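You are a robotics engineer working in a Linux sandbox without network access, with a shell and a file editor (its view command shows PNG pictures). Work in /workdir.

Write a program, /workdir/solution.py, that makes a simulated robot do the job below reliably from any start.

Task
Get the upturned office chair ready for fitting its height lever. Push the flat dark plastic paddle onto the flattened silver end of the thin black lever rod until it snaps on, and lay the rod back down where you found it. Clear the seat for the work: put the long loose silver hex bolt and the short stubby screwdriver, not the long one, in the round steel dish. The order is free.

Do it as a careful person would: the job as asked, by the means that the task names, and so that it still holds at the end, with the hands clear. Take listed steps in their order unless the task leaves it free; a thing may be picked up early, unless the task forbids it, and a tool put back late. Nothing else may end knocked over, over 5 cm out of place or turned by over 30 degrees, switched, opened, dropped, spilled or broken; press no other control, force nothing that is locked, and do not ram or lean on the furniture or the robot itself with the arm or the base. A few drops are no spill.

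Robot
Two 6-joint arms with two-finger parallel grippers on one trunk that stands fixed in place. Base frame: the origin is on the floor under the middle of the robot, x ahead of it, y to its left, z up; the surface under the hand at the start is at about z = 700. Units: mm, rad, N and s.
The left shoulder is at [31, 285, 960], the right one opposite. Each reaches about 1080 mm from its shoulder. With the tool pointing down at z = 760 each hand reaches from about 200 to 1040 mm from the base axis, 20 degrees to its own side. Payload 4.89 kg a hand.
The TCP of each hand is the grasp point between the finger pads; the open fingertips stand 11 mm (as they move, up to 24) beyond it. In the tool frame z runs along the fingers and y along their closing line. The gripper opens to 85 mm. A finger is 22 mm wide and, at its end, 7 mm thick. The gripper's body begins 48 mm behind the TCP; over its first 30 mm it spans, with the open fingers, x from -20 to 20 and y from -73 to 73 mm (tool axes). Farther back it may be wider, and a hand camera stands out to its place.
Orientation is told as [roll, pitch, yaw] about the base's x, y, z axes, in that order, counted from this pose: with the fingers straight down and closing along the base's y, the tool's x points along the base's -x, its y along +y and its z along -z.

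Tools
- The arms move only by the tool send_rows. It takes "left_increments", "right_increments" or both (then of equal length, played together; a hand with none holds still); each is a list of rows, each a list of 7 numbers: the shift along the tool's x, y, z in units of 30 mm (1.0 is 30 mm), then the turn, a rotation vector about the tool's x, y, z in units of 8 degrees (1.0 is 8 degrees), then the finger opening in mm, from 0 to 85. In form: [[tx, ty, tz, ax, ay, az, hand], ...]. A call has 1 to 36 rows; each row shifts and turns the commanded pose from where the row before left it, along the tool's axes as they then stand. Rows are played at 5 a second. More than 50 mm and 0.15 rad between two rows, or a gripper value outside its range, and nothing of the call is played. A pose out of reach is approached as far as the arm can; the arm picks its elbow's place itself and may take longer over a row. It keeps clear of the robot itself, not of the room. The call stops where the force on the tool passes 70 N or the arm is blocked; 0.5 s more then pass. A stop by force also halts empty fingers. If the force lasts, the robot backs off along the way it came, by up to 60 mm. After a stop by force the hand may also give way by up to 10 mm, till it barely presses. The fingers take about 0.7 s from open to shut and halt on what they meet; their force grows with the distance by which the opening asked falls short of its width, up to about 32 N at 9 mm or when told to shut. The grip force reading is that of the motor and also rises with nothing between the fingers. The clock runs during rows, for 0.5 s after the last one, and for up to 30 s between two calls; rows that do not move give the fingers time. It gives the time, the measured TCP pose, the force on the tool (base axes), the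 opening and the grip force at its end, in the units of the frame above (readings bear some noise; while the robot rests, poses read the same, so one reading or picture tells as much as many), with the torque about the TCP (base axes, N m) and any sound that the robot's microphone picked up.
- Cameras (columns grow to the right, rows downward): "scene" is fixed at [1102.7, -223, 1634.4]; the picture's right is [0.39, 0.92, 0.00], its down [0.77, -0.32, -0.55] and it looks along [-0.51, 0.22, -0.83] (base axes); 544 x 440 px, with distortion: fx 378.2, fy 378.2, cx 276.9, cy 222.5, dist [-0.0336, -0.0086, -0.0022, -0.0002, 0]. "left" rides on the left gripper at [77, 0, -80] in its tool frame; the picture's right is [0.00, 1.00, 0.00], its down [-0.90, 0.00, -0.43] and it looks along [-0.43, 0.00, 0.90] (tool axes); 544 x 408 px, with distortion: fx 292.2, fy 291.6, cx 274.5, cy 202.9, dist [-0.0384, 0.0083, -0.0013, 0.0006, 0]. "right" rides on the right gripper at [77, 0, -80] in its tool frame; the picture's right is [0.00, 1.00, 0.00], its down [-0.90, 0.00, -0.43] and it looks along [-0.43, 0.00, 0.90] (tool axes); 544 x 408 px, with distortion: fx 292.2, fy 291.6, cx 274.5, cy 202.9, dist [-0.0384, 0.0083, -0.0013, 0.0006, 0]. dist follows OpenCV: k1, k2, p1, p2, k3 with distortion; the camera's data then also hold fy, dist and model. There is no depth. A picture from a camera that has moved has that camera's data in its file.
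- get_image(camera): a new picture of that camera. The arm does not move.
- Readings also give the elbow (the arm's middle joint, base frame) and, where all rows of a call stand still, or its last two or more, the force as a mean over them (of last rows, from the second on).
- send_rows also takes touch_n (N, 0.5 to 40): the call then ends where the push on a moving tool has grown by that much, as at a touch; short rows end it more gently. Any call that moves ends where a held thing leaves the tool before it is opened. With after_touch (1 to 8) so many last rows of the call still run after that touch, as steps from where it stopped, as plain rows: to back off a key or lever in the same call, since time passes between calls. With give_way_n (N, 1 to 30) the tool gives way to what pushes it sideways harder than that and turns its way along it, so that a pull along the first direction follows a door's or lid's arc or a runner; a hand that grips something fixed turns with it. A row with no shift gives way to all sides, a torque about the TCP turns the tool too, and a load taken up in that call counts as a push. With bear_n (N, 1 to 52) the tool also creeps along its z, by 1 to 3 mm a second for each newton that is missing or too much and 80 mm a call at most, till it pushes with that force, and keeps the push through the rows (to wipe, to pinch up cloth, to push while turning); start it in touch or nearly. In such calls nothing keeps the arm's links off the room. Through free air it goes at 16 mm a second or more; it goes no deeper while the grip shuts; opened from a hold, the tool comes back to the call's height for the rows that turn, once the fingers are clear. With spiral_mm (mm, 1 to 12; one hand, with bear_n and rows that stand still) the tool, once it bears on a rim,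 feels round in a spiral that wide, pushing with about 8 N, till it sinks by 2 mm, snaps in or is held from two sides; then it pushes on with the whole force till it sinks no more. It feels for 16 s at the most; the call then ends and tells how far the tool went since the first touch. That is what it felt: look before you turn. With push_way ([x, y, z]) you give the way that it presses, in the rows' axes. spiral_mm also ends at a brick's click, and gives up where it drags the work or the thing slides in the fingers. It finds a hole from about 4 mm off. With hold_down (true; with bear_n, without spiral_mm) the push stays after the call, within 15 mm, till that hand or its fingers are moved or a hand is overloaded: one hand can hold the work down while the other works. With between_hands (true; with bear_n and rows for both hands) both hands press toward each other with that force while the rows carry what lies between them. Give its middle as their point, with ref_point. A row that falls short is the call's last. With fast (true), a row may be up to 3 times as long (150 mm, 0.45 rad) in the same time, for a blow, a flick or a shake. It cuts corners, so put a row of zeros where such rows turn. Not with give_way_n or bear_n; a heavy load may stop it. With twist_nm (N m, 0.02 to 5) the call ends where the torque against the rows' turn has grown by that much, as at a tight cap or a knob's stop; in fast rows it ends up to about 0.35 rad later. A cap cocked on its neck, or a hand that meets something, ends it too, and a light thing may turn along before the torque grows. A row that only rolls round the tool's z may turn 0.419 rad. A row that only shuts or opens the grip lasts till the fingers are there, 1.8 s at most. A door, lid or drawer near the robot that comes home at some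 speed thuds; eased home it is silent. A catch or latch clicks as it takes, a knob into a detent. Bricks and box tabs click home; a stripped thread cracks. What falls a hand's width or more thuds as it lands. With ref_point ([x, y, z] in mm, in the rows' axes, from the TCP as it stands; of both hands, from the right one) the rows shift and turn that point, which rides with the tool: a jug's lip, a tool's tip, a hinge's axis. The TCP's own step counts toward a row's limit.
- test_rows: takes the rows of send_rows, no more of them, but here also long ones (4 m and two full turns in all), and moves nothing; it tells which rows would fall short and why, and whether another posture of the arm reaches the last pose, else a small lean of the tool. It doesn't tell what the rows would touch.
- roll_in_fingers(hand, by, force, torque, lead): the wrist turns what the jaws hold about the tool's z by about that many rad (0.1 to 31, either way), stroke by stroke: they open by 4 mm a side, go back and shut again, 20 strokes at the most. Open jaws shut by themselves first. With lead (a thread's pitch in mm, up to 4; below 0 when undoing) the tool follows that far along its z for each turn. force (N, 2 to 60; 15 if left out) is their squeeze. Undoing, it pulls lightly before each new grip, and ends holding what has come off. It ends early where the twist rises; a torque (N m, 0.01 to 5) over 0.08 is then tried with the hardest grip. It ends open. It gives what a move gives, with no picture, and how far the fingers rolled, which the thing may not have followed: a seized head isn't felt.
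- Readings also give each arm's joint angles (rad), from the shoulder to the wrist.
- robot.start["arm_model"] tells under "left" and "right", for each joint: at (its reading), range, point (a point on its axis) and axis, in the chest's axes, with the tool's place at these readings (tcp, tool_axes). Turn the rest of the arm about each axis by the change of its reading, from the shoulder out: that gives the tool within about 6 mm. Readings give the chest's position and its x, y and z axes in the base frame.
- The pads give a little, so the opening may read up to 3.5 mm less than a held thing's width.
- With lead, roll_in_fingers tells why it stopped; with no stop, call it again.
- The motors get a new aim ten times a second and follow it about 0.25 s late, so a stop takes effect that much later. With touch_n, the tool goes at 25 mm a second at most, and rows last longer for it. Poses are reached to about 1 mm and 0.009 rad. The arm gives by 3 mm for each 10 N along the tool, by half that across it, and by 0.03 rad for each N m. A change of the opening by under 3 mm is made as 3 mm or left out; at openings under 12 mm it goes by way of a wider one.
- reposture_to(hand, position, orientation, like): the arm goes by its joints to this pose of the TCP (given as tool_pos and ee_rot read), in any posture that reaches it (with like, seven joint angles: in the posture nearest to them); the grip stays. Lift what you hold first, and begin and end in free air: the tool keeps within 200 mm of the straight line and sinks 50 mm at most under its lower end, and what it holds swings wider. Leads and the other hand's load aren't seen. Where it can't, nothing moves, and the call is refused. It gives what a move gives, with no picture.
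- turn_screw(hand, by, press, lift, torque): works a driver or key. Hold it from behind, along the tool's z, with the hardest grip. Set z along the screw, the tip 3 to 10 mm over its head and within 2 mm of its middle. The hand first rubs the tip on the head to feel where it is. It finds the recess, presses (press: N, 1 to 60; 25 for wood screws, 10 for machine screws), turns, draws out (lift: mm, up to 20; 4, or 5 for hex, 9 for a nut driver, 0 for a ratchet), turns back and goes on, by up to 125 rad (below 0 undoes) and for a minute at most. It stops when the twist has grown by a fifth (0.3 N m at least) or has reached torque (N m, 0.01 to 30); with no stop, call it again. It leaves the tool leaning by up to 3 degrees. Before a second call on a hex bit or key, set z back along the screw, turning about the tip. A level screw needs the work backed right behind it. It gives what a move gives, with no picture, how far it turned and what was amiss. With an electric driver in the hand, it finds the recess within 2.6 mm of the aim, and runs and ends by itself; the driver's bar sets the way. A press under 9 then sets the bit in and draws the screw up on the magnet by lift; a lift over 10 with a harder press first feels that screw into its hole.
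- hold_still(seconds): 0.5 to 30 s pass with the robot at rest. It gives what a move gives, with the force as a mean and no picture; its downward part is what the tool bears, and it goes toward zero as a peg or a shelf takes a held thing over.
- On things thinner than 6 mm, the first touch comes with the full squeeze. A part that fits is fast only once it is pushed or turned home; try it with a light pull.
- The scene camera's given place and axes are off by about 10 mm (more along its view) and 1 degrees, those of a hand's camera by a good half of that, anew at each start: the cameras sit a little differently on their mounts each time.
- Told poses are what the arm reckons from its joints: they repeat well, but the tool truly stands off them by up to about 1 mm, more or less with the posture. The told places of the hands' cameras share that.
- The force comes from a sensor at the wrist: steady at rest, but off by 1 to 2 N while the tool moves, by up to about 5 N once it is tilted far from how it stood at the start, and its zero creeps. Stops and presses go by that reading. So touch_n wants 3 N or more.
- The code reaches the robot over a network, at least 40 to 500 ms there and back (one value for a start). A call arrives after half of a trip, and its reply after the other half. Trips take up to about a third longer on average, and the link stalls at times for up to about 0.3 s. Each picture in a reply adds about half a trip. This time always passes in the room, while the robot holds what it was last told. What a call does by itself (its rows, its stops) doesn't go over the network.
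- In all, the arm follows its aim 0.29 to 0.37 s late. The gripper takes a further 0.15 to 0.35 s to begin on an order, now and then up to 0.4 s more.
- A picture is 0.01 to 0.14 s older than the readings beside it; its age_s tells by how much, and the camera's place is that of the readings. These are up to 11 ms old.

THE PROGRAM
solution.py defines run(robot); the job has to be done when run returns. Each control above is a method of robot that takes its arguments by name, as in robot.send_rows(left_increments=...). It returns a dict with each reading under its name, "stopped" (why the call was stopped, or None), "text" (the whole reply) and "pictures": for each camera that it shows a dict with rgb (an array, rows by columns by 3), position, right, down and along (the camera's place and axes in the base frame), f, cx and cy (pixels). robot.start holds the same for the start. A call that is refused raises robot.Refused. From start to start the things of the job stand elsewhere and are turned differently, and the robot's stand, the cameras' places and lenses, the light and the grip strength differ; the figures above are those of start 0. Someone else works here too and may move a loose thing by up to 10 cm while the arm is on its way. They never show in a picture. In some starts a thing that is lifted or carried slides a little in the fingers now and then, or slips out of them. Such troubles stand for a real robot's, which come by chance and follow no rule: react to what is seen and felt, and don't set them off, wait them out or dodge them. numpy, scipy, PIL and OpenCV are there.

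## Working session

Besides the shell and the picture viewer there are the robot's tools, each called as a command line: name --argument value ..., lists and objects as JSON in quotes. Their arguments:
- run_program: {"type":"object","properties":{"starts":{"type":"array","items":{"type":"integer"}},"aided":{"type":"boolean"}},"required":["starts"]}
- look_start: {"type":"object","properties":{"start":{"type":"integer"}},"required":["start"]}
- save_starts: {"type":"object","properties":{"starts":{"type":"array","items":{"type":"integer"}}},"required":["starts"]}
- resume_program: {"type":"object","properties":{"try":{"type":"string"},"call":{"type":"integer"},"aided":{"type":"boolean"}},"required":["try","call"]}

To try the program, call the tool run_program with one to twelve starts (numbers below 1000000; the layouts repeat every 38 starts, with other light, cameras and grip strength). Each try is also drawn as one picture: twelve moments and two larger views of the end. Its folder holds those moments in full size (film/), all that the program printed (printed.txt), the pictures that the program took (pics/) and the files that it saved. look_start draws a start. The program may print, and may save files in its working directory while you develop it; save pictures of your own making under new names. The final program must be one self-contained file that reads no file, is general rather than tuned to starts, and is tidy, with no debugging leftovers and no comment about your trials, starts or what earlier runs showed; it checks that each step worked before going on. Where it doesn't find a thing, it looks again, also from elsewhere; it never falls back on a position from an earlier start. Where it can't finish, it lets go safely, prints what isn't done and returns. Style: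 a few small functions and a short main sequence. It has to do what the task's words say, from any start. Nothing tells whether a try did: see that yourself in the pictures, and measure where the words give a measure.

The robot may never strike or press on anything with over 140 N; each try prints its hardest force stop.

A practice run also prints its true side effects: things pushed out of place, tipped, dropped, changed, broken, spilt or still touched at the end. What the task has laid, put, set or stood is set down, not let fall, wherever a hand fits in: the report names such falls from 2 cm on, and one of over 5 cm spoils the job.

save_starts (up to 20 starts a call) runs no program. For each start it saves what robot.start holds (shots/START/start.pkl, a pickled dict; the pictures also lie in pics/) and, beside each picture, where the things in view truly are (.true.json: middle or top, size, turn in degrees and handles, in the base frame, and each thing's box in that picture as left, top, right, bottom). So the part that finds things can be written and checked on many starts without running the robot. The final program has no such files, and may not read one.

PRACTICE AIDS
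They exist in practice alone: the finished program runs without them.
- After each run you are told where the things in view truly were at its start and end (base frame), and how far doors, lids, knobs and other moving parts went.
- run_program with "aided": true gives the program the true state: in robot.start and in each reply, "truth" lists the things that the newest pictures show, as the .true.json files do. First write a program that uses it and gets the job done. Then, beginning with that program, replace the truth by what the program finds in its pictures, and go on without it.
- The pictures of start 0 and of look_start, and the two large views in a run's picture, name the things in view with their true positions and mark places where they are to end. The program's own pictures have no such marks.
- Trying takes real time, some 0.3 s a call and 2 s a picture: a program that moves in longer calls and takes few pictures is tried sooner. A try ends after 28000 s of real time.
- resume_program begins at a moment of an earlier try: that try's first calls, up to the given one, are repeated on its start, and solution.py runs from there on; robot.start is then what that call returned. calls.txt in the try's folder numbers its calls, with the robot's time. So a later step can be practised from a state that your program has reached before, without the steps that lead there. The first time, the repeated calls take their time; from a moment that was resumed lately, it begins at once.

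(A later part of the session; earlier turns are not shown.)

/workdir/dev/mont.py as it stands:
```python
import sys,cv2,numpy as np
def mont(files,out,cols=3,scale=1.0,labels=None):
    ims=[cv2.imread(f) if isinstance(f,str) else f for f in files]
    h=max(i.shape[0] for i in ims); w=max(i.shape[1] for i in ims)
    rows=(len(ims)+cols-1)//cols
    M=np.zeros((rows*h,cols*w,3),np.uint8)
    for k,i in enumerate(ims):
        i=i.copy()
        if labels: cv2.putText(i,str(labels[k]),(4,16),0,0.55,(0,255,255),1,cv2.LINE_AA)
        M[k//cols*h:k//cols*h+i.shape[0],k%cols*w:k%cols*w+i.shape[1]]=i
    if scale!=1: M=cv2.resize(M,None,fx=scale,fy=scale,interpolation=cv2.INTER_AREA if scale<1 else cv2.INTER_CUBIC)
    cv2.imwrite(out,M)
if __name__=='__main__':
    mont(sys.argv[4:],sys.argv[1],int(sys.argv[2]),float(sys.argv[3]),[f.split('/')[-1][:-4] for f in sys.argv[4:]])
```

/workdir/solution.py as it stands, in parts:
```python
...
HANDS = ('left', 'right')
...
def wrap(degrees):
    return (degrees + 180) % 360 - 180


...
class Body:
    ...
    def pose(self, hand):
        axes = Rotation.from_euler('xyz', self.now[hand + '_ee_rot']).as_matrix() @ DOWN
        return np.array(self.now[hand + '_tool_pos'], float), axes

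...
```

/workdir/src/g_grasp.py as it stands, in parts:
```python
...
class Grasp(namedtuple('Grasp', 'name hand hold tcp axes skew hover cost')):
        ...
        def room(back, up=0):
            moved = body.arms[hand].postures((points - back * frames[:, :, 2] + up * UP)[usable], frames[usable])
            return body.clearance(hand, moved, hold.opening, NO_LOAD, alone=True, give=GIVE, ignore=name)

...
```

```bash
cd /workdir && cat > dev/debug.py <<'E'


import time as _time, pickle as _pickle, traceback as _tb
_run = run
_NAMES = {'bolt': 'hex bolt', 'stubby': 'stubby screwdriver', 'dish': 'steel parts dish', 'rod': 'height lever rod', 'paddle': 'lever paddle', 'lever': 'height lever rod'}
def run(robot):
    np.set_printoptions(precision=1, suppress=True, linewidth=200)
    out = open('log.txt', 'w'); G = globals(); S = {'truth': {}, 'n': 0, 'body': None}; views = []
    def log(*a): out.write(' '.join(map(str, a)) + '\n'); out.flush()
    def P(p): return 'None' if p is None else f'({p.x:.1f},{p.y:.1f},{p.z:.0f} y{p.yaw:.1f} s{p.score:.2f})'
    def T(n):
        t = S['truth'].get(_NAMES.get(n)); return '' if t is None else f"true {t['centre']} y{t.get('yaw')} tilt{t.get('tilt')}"
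    class Spy:
        start = robot.start; Refused = robot.Refused
        def __getattr__(s, k):
            def f(**kw):
                r = getattr(robot, k)(**kw); S['n'] += 1
                if 'truth' in r and k == 'get_image': S['truth'] = {t['name']: t for t in r['truth']}
                if k == 'send_rows':
                    h = 'left' if 'left_increments' in kw else 'right'
                    extra = [l for l in r['text'].split('\n') if l and not l.startswith(('left', 'right', 'chest', 'time', 'truth'))]
                    opts = {a: b for a, b in kw.items() if 'incr' not in a and a != 'push_way'}
                    if extra or r['stopped'] or 'bear_n' in opts or kw[h + '_increments'][-1][6] == 0:
                        log(f"   #{S['n']} t{r['time']:.0f} {h} {len(kw[h + '_increments'])}r", opts or '', np.array(r[h + '_tool_pos']), 'F', np.array(r[h + '_force']), 'gap', r[h + '_finger_gap'], r[h + '_grip_force'], ' '.join(extra)[:260])
                return r
            return f
    def wrapf(name, before=None, after=None):
        f = G[name]
        def g(*a, **k):
            if before: before(*a, **k)
            r = f(*a, **k)
            if after: after(r, *a, **k)
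            return r
        G[name] = g
    def keep(r, room, view, name, centre, radius, level=None):
        log(f"  #{S['n']} sight {name} r{radius}", P(r), T(name))
        views.append((S['n'], name, view.picture, view.eye, view.axes, view.blockers, tuple(r), S['truth'].get(_NAMES[name])))
    def init(body, *a): S['body'] = body
    def inhand(body, *a):
        if 'truth' not in robot.start: return
        for h in HANDS:
            g = body.held[h]
            if g:
                for cam in (h, 'scene'):
                    body.robot.get_image(camera=cam); t = S['truth'].get(_NAMES[g.name])
                    if t:
                        tcp, ax = body.pose(h); R = ax @ g.axes.T
                        mid = {'bolt': 8.5, 'stubby': 16, 'rod': 8, 'lever': 8, 'paddle': 7}[g.name]
                        log('   inhand', g.name, (np.array(t['centre']) - tcp) @ R + g.tcp - [0, 0, mid], 'dyaw', round(wrap(t['yaw'] + 90 * (g.name in ('rod', 'lever', 'paddle')) - np.degrees(np.arctan2(R[1, 0], R[0, 0]))), 1), 'tilt', t.get('tilt')); break
    wrapf('sight', after=keep)
    wrapf('survey', init, lambda r, body: log('chair', P(body.room.chair), 'mounts', body.mount['left'][:3], body.mount['right'][:3]))
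    wrapf('pick_up', lambda body, g: log(f"#{S['n']} PICK {g.name} {g.hand} tilt{np.degrees(np.arccos(-g.axes[2,2])):.0f} roll{np.degrees(np.arcsin(g.axes[2,1])):.0f} sk{g.skew} {tuple(g.hold)} hv{g.hover} c{g.cost:.0f}"))
    wrapf('set_down', lambda body, hand, tcp: (log(f"#{S['n']} SET", tcp), inhand(body)))
    wrapf('push_home', lambda body, g, site: (log(f"#{S['n']} PUSH", P(site)), inhand(body)), lambda r, *a: log('pushed', r))
    wrapf('holds_fast', after=lambda r, *a: log('fast', r))
    wrapf('recover', lambda body: log(f"#{S['n']} RECOVER"))
    G['print'] = lambda *a: log('PRINT', *a)
    try: _run(Spy())
    except Exception: log(_tb.format_exc()); raise
    finally:
        log('cpu', round(_time.process_time())); _pickle.dump(views, open('views.pkl', 'wb'))
E
cat > dev/build.sh <<'E'
#!/bin/bash
cd /workdir; if [ "$1" = dbg ]; then cat src/*.py dev/debug.py > solution.py; else cat src/*.py > solution.py; fi; python3 -m py_compile solution.py; rm -rf __pycache__; wc -l solution.py
E
chmod +x dev/build.sh; dev/build.sh dbg
```

```text
1263 solution.py
```

run_program --starts '[3,4]' --aided true

```text
start 3: the program ran to its end; ended at 277 s after 113 calls; force stops 0; side effects: none; picture: runs/013_start3/film.png
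truly, at the start (base frame, mm): height lever rod middle [536.0, -24.0, 708.0], turned -90.0 degrees; hex bolt middle [880.0, 380.0, 779.0], turned -39.0 degrees; steel parts dish middle [619.0, 180.0, 721.0], turned -49.0 degrees; stubby screwdriver middle [1011.0, 167.0, 786.0], turned 38.0 degrees; castor middle [843.0, 290.0, 1229.0], turned -90.0 degrees; third castor wheel middle [843.0, 287.0, 1245.0], turned to -0.0 degrees (shut 0.0, open 360.0); lever paddle middle [591.0, -200.0, 707.0], turned -90.0 degrees; sponge middle [745.0, -310.0, 716.0]; worn castor middle [941.0, -24.0, 1229.0], turned -90.0 degrees; worn castor wheel middle [941.0, -27.0, 1245.0], turned to -0.0 degrees (shut 0.0, open 360.0)
truly, at the end (base frame, mm): height lever rod middle [538.0, -24.0, 708.0], turned -90.0 degrees; hex bolt middle [633.0, 191.0, 723.0], turned -46.0 degrees; steel parts dish middle [619.0, 180.0, 721.0], turned -49.0 degrees; stubby screwdriver middle [614.0, 165.0, 730.0], turned 134.0 degrees
truly, parts that move: third castor wheel turns from 0 (shut) to 360 (open) degrees: -0 at the start, -0 to -0 on the way, -0 at the end; worn castor wheel turns from 0 (shut) to 360 (open) degrees: -0 at the start, -0 to -0 on the way, -0 at the end; tool drawer slides from 0 (shut) to 330 (open) mm: 0 at the start, 0 to 0 on the way, 0 at the end; tilt tension knob turns from 0 (shut) to 2160 (open) degrees: 720 at the start, 720 to 720 on the way, 720 at the end; gas lift socket turns from 0 (shut) to 12 (open) degrees: -0 at the start, -0 to -0 on the way, -0 at the end; gas lift column slides from 0 (shut) to 100 (open) mm: 69.2 at the start, 69.2 to 69.4 on the way, 69.4 at the end; lever keeper screw turns from 0 (shut) to 1080 (open) degrees: 0 at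 the start, 0 to 0 on the way, 0 at the end; keeper tab washer turns from 0 (shut) to 180 (open) degrees: -0 at the start, -0 to -0 on the way, -0 at the end
solution.py:232: RuntimeWarning: invalid value encountered in divide
  edges = np.nan_to_num(sum(squares) / (sum(map(np.abs, squares)) + 1)).astype(np.complex64)

start 4: the program ran to its end; ended at 692 s after 370 calls; force stops 0; side effects: none; picture: runs/013_start4/film.png
truly, at the start (base frame, mm): height lever rod middle [536.0, -74.0, 708.0], turned -90.0 degrees; hex bolt middle [946.0, 194.0, 779.0], turned 105.0 degrees; steel parts dish middle [527.0, 179.0, 721.0], turned 2.0 degrees; stubby screwdriver middle [964.0, 61.0, 786.0], turned -165.0 degrees; sponge middle [745.0, -360.0, 716.0]; castor middle [843.0, 240.0, 1229.0], turned -90.0 degrees; third castor wheel middle [843.0, 237.0, 1245.0], turned to -0.0 degrees (shut 0.0, open 360.0); lever paddle middle [591.0, -250.0, 707.0], turned -90.0 degrees; near left plate screw middle [1007.0, 246.0, 767.0], turned -75.0 degrees; cross-head screwdriver middle [1003.0, -244.0, 711.0], turned -22.0 degrees; worn castor middle [941.0, -74.0, 1229.0], turned -90.0 degrees; worn castor wheel middle [941.0, -77.0, 1245.0], turned to -0.0 degrees (shut 0.0, open 360.0); tilt tension knob middle [1085.0, 247.0, 864.0], turned to 720.0 degrees (shut 0.0, open 2160.0); gas lift socket middle [1100.0, 193.0, 849.0], turned to -0.0 degrees (shut 0.0, open 12.0); lever keeper screw middle [1066.0, 136.0, 792.0], turned to 0.0 degrees (shut 0.0, open 1080.0); gas lift column middle [1108.0, 165.0, 1090.0], slid to 69.2 (shut 0.0, open 100.0)
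truly, at the end (base frame, mm): height lever rod middle [537.0, -76.0, 708.0], turned -90.0 degrees; hex bolt middle [548.0, 185.0, 723.0], turned 135.0 degrees; steel parts dish middle [527.0, 179.0, 721.0], turned 2.0 degrees; stubby screwdriver middle [968.0, 54.0, 786.0], turned -162.0 degrees
truly, parts that move: third castor wheel turns from 0 (shut) to 360 (open) degrees: -0 at the start, -0 to -0 on the way, -0 at the end; worn castor wheel turns from 0 (shut) to 360 (open) degrees: -0 at the start, -0 to -0 on the way, -0 at the end; tilt tension knob turns from 0 (shut) to 2160 (open) degrees: 720 at the start, 720 to 720 on the way, 720 at the end; gas lift socket turns from 0 (shut) to 12 (open) degrees: -0 at the start, -0 to -0 on the way, -0 at the end; lever keeper screw turns from 0 (shut) to 1080 (open) degrees: 0 at the start, 0 to 0 on the way, 0 at the end; gas lift column slides from 0 (shut) to 100 (open) mm: 69.2 at the start, 69.2 to 69.4 on the way, 69.4 at the end; tool drawer slides from 0 (shut) to 330 (open) mm: 0 at the start, 0 to 0 on the way, 0 at the end; keeper tab washer turns from 0 (shut) to 180 (open) degrees: -0 at the start, -0 to -0 on the way, -0 at the end
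solution.py:232: RuntimeWarning: invalid value encountered in divide
  edges = np.nan_to_num(sum(squares) / (sum(map(np.abs, squares)) + 1)).astype(np.complex64)
```

```bash
cd /workdir && cut -c1-250 runs/013_start3/log.txt; echo; grep -v sight runs/013_start4/log.txt | cut -c1-220 | head -60
```

```text
  #28 sight bolt r280 (880.2,380.4,770 y-38.3 s0.95) true [880.0, 380.0, 779.0] y-39.0 tilt0
  #28 sight bolt r280 (879.5,379.6,770 y135.2 s0.95) true [880.0, 380.0, 779.0] y-39.0 tilt0
  #28 sight stubby r280 (1007.7,168.2,770 y19.3 s0.81) true [1011.0, 167.0, 786.0] y38.0 tilt0
  #28 sight stubby r280 (1011.4,170.1,770 y35.4 s0.92) true [1011.0, 167.0, 786.0] y38.0 tilt0
chair (1105.4,212.5,770 y15.1 s0.37) mounts [ 3.7  1.2 -0.7] [0.9 3.1 1.5]
  #30 sight rod r260 (535.5,-24.7,700 y-0.3 s0.94) true [536.0, -24.0, 708.0] y-90.0 tilt92
  #30 sight paddle r260 (591.1,-200.8,700 y0.3 s0.71) true [591.0, -200.0, 707.0] y-90.0 tilt90
  #30 sight dish r260 (547.2,-95.6,700 y0.0 s0.27) true [619.0, 180.0, 721.0] y-49.0 tilt0
  #32 sight dish r260 (614.9,180.4,700 y0.0 s0.81) true [619.0, 180.0, 721.0] y-49.0 tilt0
  #34 sight dish r130 (620.0,180.3,700 y0.0 s0.80) true [619.0, 180.0, 721.0] y-49.0 tilt0
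  #37 sight bolt r130 (879.4,381.2,770 y-39.0 s0.96) true [880.0, 380.0, 779.0] y-39.0 tilt0
#37 PICK bolt left tilt0 roll0 sk0 (1, 6.7, 10, 28.0, 0, 0) hv45 c7
  #39 sight bolt r30 (881.5,379.3,770 y-38.1 s0.97) true [880.0, 380.0, 779.0] y-39.0 tilt0
   #43 t114 left 3r  [880.9 381.2 795.3] F [ 0.  -0.1  0.2] gap 9.5 36.2 
   #44 t116 left 5r  [880.4 381.2 820.7] F [ 0.  -0.1 -1. ] gap 9.5 36.8 
   #45 t121 left 16r  [632.3 191.9 792.5] F [ 0.1  0.3 -0.7] gap 9.5 36.9 
  #46 sight dish r120 (617.2,180.2,700 y0.0 s0.60) true [619.0, 180.0, 721.0] y-49.0 tilt0
#46 SET [632.1 190.9 728. ]
   inhand bolt [1.4 0.5 1. ] dyaw -1.1 tilt 0
   #48 t124 left 11r {'touch_n': 6.0} [632.4 192.1 741.9] F [-0.3  0.4 -0.6] gap 9.5 36.7 
   #49 t126 left 18r {'touch_n': 4.0} [632.5 192.  739.6] F [ 0.2  0.  -0.2] gap 9.5 36.7 stopped in row 4 (left hand): the force on the tool changed by as much as was asked; the commanded pose now lies on the row's line, as far along as the tool got
   #50 t127 left 1r  [632.5 191.8 740.2] F [-0.2  0.2 -0.5] gap 9.5 36.9 
  #55 sight stubby r130 (1010.3,167.1,770 y37.1 s0.98) true [1011.0, 167.0, 786.0] y38.0 tilt0
#55 PICK stubby left tilt30 roll0 sk0 (-20, 15, 32, 52.0, 0, 0) hv90 c12
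  #57 sight stubby r30 (1011.6,168.1,770 y36.9 s0.95) true [1011.0, 167.0, 786.0] y38.0 tilt0
   #61 t152 left 3r  [995.  154.9 798.1] F [-1.3  0.8 -1.3] gap 31.7 37.2 
   #62 t154 left 5r  [995.1 154.7 822. ] F [-1.2  0.5 -3.1] gap 31.7 36.7 
   #63 t162 left 32r  [616.9 161.  812.1] F [ 0.3 -0.3 -1.1] gap 31.7 36.8 
  #64 sight dish r120 (619.9,181.8,700 y0.0 s0.64) true [619.0, 180.0, 721.0] y-49.0 tilt0
#64 SET [616.4 161.3 746.7]
   inhand stubby [ 0.4 -0.1 -0.9] dyaw 0.9 tilt 28
   #66 t166 left 11r {'touch_n': 6.0} [617.2 161.4 761.8] F [ 0.1 -0.3 -0.7] gap 31.7 37.3 
   #67 t168 left 18r {'touch_n': 4.0} [617.3 161.3 757.5] F [0.2 0.1 0.5] gap 31.7 36.8 stopped in row 6 (left hand): the force on the tool changed by as much as was asked; the commanded pose now lies on the row's line, as far along as the tool got
   #68 t169 left 1r  [616.9 161.4 757.9] F [ 0.3  0.1 -0.8] gap 31.7 36.8 
  #73 sight rod r130 (535.9,-23.9,700 y-0.6 s0.81) true [536.0, -24.0, 708.0] y-90.0 tilt92
  #75 sight paddle r130 (591.0,-199.6,700 y-1.1 s0.66) true [591.0, -200.0, 707.0] y-90.0 tilt90
#75 PICK rod left tilt0 roll0 sk0 (-20, 7.2, 8, 30.0, 0, 0) hv90 c3
  #77 sight rod r30 (535.5,-23.5,700 y-0.7 s0.73) true [536.0, -24.0, 708.0] y-90.0 tilt92
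   #81 t200 left 3r  [515.2 -23.9 725.5] F [-0.3  0.1 -0.2] gap 7.9 37.4 
   #82 t202 left 5r  [515.  -23.9 750.5] F [-0.2 -0.1 -1.4] gap 7.9 37.2 
   #83 t205 left 9r  [648.5  57.7 748.5] F [-0.2  0.1 -1.2] gap 7.9 36.7 
#83 PICK paddle right tilt0 roll0 sk0 (-12, 7, 46, 66.0, 0, 0) hv90 c3
  #85 sight paddle r30 (592.0,-200.8,700 y-0.2 s0.66) true [591.0, -200.0, 707.0] y-90.0 tilt90
   #89 t220 right 3r  [ 579.1 -197.3  723.8] F [0.  0.5 0.6] gap 46.1 36.7 
   #90 t221 right 5r  [ 579.1 -197.2  748.7] F [ 0.6 -0.2 -0.6] gap 46.1 36.3 
   #91 t224 right 8r  [511.9 -75.3 746.7] F [ 0.4  0.1 -0.1] gap 46.1 36.6 
#91 PUSH (565.9,-24.2,730 y44.4 s0.00)
   inhand rod [0.9 0.2 0.4] dyaw -0.3 tilt 90
   inhand paddle [ 0.3 -0.4 -0.4] dyaw -0.2 tilt 90
   #94 t226 right 3r {'touch_n': 6.0} [524.1 -63.7 746.7] F [-0.1  0.3  0.1] gap 46.1 36.5 
   #95 t233 right 33r {'touch_n': 4.0} [558.6 -29.8 746.8] F [-0.2 -0.1  0.2] gap 46.1 36.5 stopped in row 29 (right hand): the force on the tool changed by as much as was asked; the commanded pose now lies on the row's line, as far along as the tool
   #96 t234 right 1r  [556.8 -31.1 746.7] F [0.5 0.1 0.1] gap 46.1 36.6 
   #97 t239 right 10r {'bear_n': 22.0, 'spiral_mm': 4} [565.4 -23.  746.9] F [-1.6 -0.5  0.4] gap 46.1 36.1 the right tool went since the first touch: [5.4, 5.2, 0.6] heard: snap stopped in row 10 (right hand): it sank and bears again, or is held fro
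pushed True
   #98 t240 right 1r  [564.9 -23.4 746.9] F [1.7 1.6 0.2] gap 46.1 36.3 
   #99 t241 right 1r  [564.2 -24.1 746.7] F [ 3.9  3.8 -0.1] gap 46.1 36.6 
   #100 t242 right 1r  [565.3 -23.4 746.5] F [0.7 0.9 0.3] gap 46.1 37.0 
fast True
   #105 t256 left 9r  [516.4 -23.7 755.9] F [ 0.3  0.1 -1.7] gap 7.9 36.9 
#105 SET [515.9 -23.7 726. ]
   inhand lever [ 0.5 -0.1  0. ] dyaw 0.6 tilt 92
   #107 t258 left 4r {'touch_n': 6.0} [516.5 -24.1 739.6] F [-0.3 -0.2 -1.6] gap 7.9 37.0 
   #108 t261 left 18r {'touch_n': 4.0} [516.8 -23.5 725.6] F [-0.1 -0.3  0.7] gap 7.9 37.1 stopped in row 13 (left hand): the force on the tool changed by as much as was asked; the commanded pose now lies on the row's line, as far along as the tool g
   #109 t262 left 1r  [516.3 -23.5 726.6] F [-0.3 -0.1 -1.1] gap 7.9 37.0 
cpu 12

chair (1105.7,163.2,770 y15.8 s0.27) mounts [-1.1  5.2 -4.4] [-0.6 -4.2 14.1]
#39 PICK bolt left tilt10 roll0 sk0 (1, 6.7, 10, 28.0, 0, 0) hv45 c18
   #45 t90 left 3r  [899.2 281.8 798.6] F [-0.8  0.3 -0.4] gap 9.9 38.9 
   #46 t91 left 5r  [899.5 281.5 822.9] F [-0.6  0.3 -1. ] gap 9.9 38.4 
   #47 t96 left 19r  [545.1 183.2 794.7] F [ 0.2  0.2 -0.4] gap 9.9 38.8 
#48 SET [544.1 183.5 729.5]
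   inhand bolt [2.1 0.2 0.3] dyaw 0.0 tilt 12
   #50 t99 left 11r {'touch_n': 6.0} [545.7 183.2 743.2] F [-0.2  0.7  0.3] gap 9.9 39.0 
   #51 t101 left 18r {'touch_n': 4.0} [546.1 183.2 742. ] F [-0.1  0.4  0.7] gap 9.9 38.6 stopped in row 5 (left hand): the force on the tool changed by as much as was asked; the commanded pose now lies on the row's line
   #52 t102 left 1r  [545.9 183.  742.8] F [-0.2  0.4 -0.5] gap 9.9 38.7 
#57 PICK stubby left tilt30 roll0 sk0 (-20, 15, 32, 52.0, 0, 0) hv90 c13
   #63 t126 left 3r  [984.   65.6 796.8] F [ 1.7 -0.4  4.8] gap 31.5 39.1 
   #64 t127 left 5r  [984.1  65.8 821.1] F [ 0.6 -0.8  2.6] gap 31.5 38.8 
   #65 t135 left 36r  [645.  143.5 802.4] F [-0.1  0.  -2.4] gap 31.5 38.5 
   #66 t139 left 16r  [494.2 178.1 794.6] F [ 0.2  0.8 -3.1] gap 31.5 38.9 
   #68 t141 left 5r  [547.6 178.1 866.5] F [ 0.1 -0.2 -2.1] gap 31.5 38.4 
   #70 t144 left 7r  [487.6 178.5 862.7] F [ 0.2 -0.1  0.9] gap 31.5 38.2 
   #72 t147 left 11r  [496.3 180.5 795.1] F [-0.3  0.9 -4.1] gap 31.5 38.8 
   #74 t149 left 5r  [548.9 181.3 866.3] F [-0.8  0.6 -2.7] gap 31.5 39.1 
   #76 t151 left 7r  [490.  179.3 863.2] F [ 0.  -0.9  0.5] gap 31.5 38.9 
   #78 t155 left 11r  [494.  179.8 794.6] F [ 0.   1.4 -3.3] gap 31.5 38.9 
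   #80 t157 left 5r  [546.2 179.6 866.5] F [-0.3  0.3 -1. ] gap 31.5 38.7 
   #82 t159 left 7r  [492.  177.6 862.2] F [ 0.4 -0.9  0.3] gap 31.5 39.1 
   #84 t163 left 11r  [493.6 179.7 794.6] F [-0.2  1.2 -3.2] gap 31.5 38.3 
   #86 t165 left 5r  [546.9 179.3 865.4] F [-0.6  1.1 -1.3] gap 31.5 38.5 
   #88 t167 left 7r  [492.3 176.9 862.4] F [-0.4 -0.1  0. ] gap 31.5 38.8 
#89 RECOVER
   #91 t176 left 36r  [894.6  85.9 832.3] F [ 1.2 -1.5  1.8] gap 31.5 38.7 
   #92 t178 left 8r  [983.7  66.  824.5] F [ 1.4 -0.5  3.3] gap 31.5 38.0 
#92 SET [984.2  65.6 797.4]
   inhand stubby [-0.4  0.4  0.8] dyaw -0.0 tilt 1
   #94 t180 left 3r {'touch_n': 6.0} [984.8  65.7 811.6] F [ 1.5 -1.7  3.1] gap 31.5 38.8 
   #95 t183 left 18r {'touch_n': 4.0} [984.9  65.8 796.9] F [ 2.6 -0.5  4.7] gap 31.5 38.3 stopped in row 13 (left hand): the force on the tool changed by as much as was asked; the commanded pose now lies on the row's li
   #96 t184 left 1r  [984.8  65.6 797.9] F [ 2.1 -0.8  3.5] gap 31.5 38.9 
#101 PICK stubby left tilt30 roll0 sk0 (-20, 15, 32, 52.0, 0, 0) hv90 c12
   #107 t204 left 3r  [986.6  65.9 797.2] F [ 1.1 -1.6  3.4] gap 31.5 38.5 
   #108 t206 left 5r  [986.7  65.8 822.5] F [ 1.7 -1.1  2.8] gap 31.5 39.0 
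   #109 t214 left 36r  [645.4 144.9 802.9] F [ 0.1  0.4 -1.8] gap 31.5 39.2 
   #110 t218 left 16r  [493.6 180.3 794.1] F [-0.9  1.1 -3.7] gap 31.5 38.5 
   #112 t220 left 5r  [546.  181.  865.5] F [-0.5  0.1 -2.9] gap 31.5 39.3 
   #114 t222 left 7r  [489.4 180.8 861.6] F [0.  0.  0.7] gap 31.5 38.9 
   #116 t226 left 11r  [493.3 180.6 793.9] F [-0.1  0.1 -3.1] gap 31.5 39.6 
   #118 t228 left 5r  [546.  181.2 865.3] F [-0.3  0.5 -1.6] gap 31.5 39.0 
   #120 t230 left 7r  [489.6 179.9 861.1] F [ 0.8 -0.8  0.1] gap 31.5 38.6 
   #122 t234 left 11r  [494.8 181.9 794. ] F [ 0.   1.1 -3.6] gap 31.5 38.2 
   #124 t236 left 5r  [547.9 182.2 865.3] F [-0.3  0.3 -1.9] gap 31.5 38.9 
   #126 t238 left 7r  [491.7 180.  861.7] F [ 0.5 -0.5  1. ] gap 31.5 39.1 
   #128 t241 left 11r  [493.  181.1 793.6] F [-0.8  1.3 -3.2] gap 31.5 38.9 
   #130 t243 left 5r  [545.9 179.2 865.9] F [-0.6  0.2 -1.8] gap 31.5 38.9 
   #132 t246 left 7r  [490.3 178.8 863.3] F [ 0.4 -0.5  0.4] gap 31.5 38.8 
#133 RECOVER
   #135 t255 left 36r  [896.5  86.5 834.4] F [ 0.5 -0.6  2.9] gap 31.5 38.4 
   #136 t257 left 8r  [986.6  65.2 827.4] F [ 0.9 -0.9  3.8] gap 31.5 38.7 
#136 SET [986.7  65.4 797.4]
   inhand stubby [ 1.6 -0.1  0.1] dyaw -0.2 tilt 0
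   #138 t259 left 4r {'touch_n': 6.0} [986.7  65.5 811.5] F [ 1.2 -1.   2.9] gap 31.5 39.3 
   #139 t262 left 18r {'touch_n': 4.0} [987.5  65.2 797.5] F [ 0.9 -1.4  4.3] gap 31.5 38.8 stopped in row 14 (left hand): the force on the tool changed by as much as was asked; the commanded pose now lies on the row's l
   #140 t263 left 1r  [987.8  65.1 798.1] F [ 0.6 -1.7  3. ] gap 31.5 38.9 
#145 PICK stubby left tilt30 roll0 sk0 (-20, 15, 32, 52.0, 0, 0) hv90 c13
   #151 t284 left 3r  [986.7  64.2 797.1] F [ 1.5 -1.   4.3] gap 31.5 38.7 
```

View /workdir/runs/013_start3/film.png

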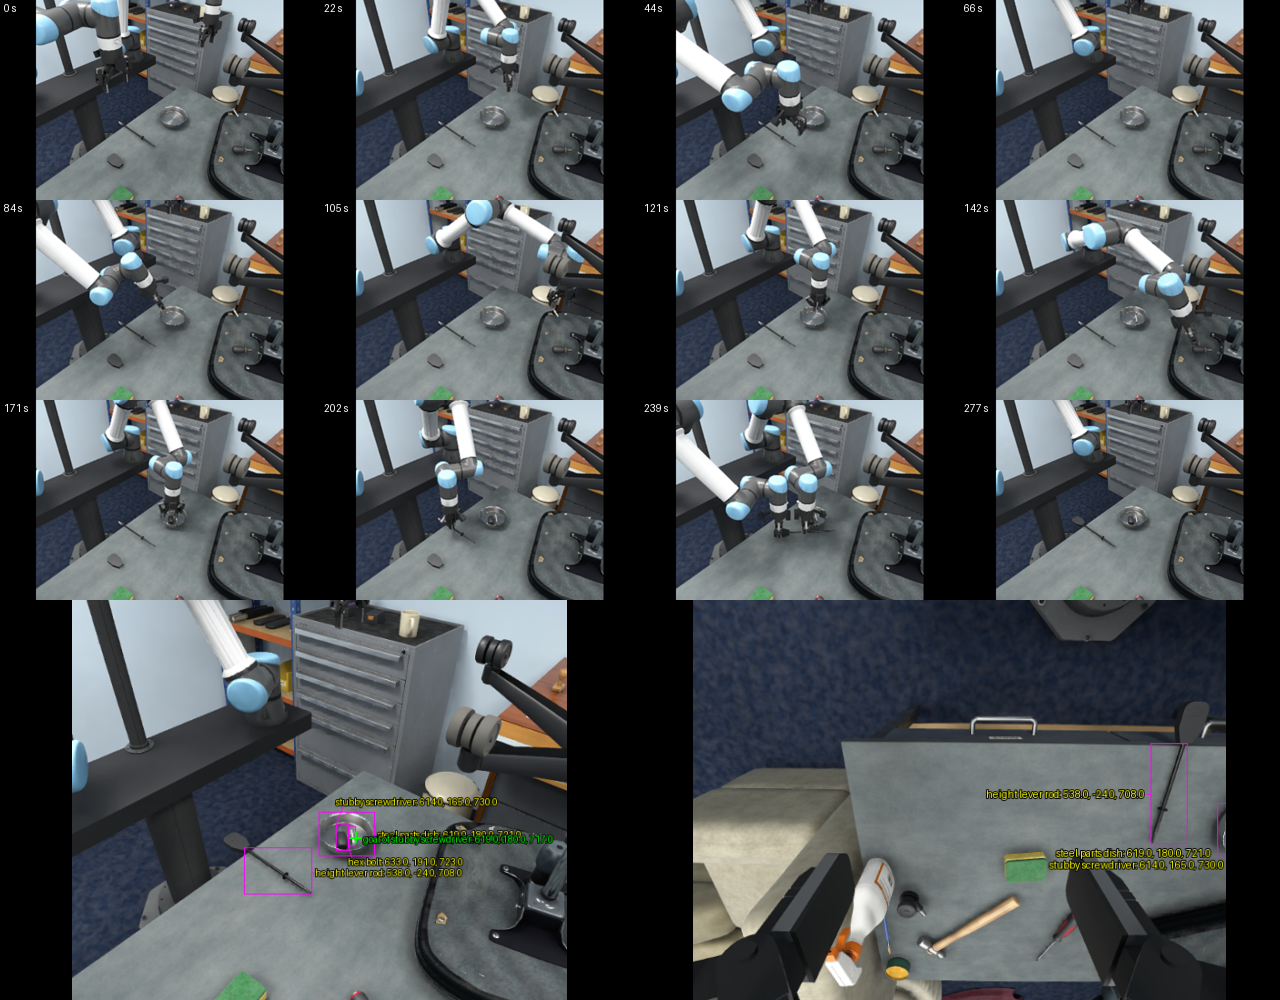

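```bash
cd /workdir && grep sight runs/013_start4/log.txt | head -22 | cut -c1-150; grep -E "PRINT|PICK (rod|paddle)|push|fast|inhand (rod|paddle|lever)" runs/013_start4/log.txt | cut -c1-150; cat > dev/pics.py <<'E'
import sys,glob; sys.path.insert(0,'/workdir/dev')
from mont import mont
d=sys.argv[1]; fs=[f for n in sys.argv[4:] for f in sorted(glob.glob(f'/workdir/runs/{d}/pics/{int(n):03d}_*.png'))]
mont(fs,'/workdir/v/m.png',int(sys.argv[2]),float(sys.argv[3]),[f.split('/')[-1][:-4] for f in fs])
E
python3 dev/pics.py 013_start4 3 0.8 48 67 69 71 73 58
```

```text
  #27 sight bolt r280 (946.0,190.0,770 y107.0 s0.93) true [946.0, 194.0, 779.0] y105.0 tilt0
  #27 sight bolt r280 (944.2,195.4,770 y106.2 s0.90) true [946.0, 194.0, 779.0] y105.0 tilt0
  #27 sight stubby r280 (967.1,56.1,770 y-167.3 s0.86) true [964.0, 61.0, 786.0] y-165.0 tilt0
  #27 sight stubby r280 (967.3,60.8,770 y-164.5 s0.95) true [964.0, 61.0, 786.0] y-165.0 tilt0
  #29 sight paddle r260 (590.5,-251.5,700 y1.4 s0.71) true [591.0, -250.0, 707.0] y-90.0 tilt90
  #29 sight dish r260 (344.1,-159.5,700 y0.0 s0.35) true [527.0, 179.0, 721.0] y2.0 tilt0
  #29 sight rod r260 (535.9,-75.6,700 y-0.4 s0.94) true [536.0, -74.0, 708.0] y-90.0 tilt92
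  #31 sight dish r260 (526.9,180.7,700 y0.0 s0.79) true [527.0, 179.0, 721.0] y2.0 tilt0
  #33 sight dish r130 (527.3,177.7,700 y0.0 s0.72) true [527.0, 179.0, 721.0] y2.0 tilt0
  #35 sight bolt r130 (918.5,243.1,770 y112.0 s0.94) true [919.0, 244.0, 779.0] y111.0 tilt0
  #37 sight bolt r130 (898.8,281.6,770 y114.4 s0.94) true [900.0, 282.0, 779.0] y112.0 tilt0
  #39 sight bolt r130 (899.5,279.8,770 y113.8 s0.95) true [900.0, 282.0, 779.0] y112.0 tilt0
  #41 sight bolt r30 (902.2,274.7,770 y113.3 s0.92) true [900.0, 282.0, 779.0] y112.0 tilt0
  #48 sight dish r120 (529.8,175.4,700 y0.0 s0.59) true [527.0, 179.0, 721.0] y2.0 tilt0
  #57 sight stubby r130 (964.1,59.8,770 y-163.9 s0.93) true [964.0, 61.0, 786.0] y-165.0 tilt0
  #59 sight stubby r30 (965.3,59.9,770 y-164.4 s0.93) true [964.0, 61.0, 786.0] y-165.0 tilt0
  #67 sight dish r120 (525.8,177.9,700 y0.0 s0.34) true [527.0, 179.0, 721.0] y2.0 tilt0
  #69 sight dish r130 (525.4,178.2,700 y0.0 s0.59) true [527.0, 179.0, 721.0] y2.0 tilt0
  #71 sight dish r130 (528.4,180.4,700 y0.0 s0.61) true [527.0, 179.0, 721.0] y2.0 tilt0
  #73 sight dish r120 (526.7,178.6,700 y0.0 s0.33) true [527.0, 179.0, 721.0] y2.0 tilt0
  #75 sight dish r130 (528.0,179.1,700 y0.0 s0.58) true [527.0, 179.0, 721.0] y2.0 tilt0
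  #77 sight dish r130 (526.1,179.4,700 y0.0 s0.63) true [527.0, 179.0, 721.0] y2.0 tilt0
PRINT the dish does not stay in sight
PRINT the dish does not stay in sight
PRINT the dish does not stay in sight
PRINT the dish does not stay in sight
PRINT the dish does not stay in sight
PRINT the dish does not stay in sight
#331 PICK rod left tilt0 roll0 sk0 (-20, 7.2, 8, 30.0, 0, 0) hv90 c2
#339 PICK paddle right tilt0 roll0 sk0 (-12, 7, 46, 66.0, 0, 0) hv90 c3
   inhand rod [ 2.3  0.5 -1.6] dyaw -0.3 tilt 90
   inhand paddle [ 1.4  0.2 -0.4] dyaw -0.6 tilt 90
pushed True
fast True
   inhand lever [ 2.5 -0.4 -2. ] dyaw 0.3 tilt 91
```

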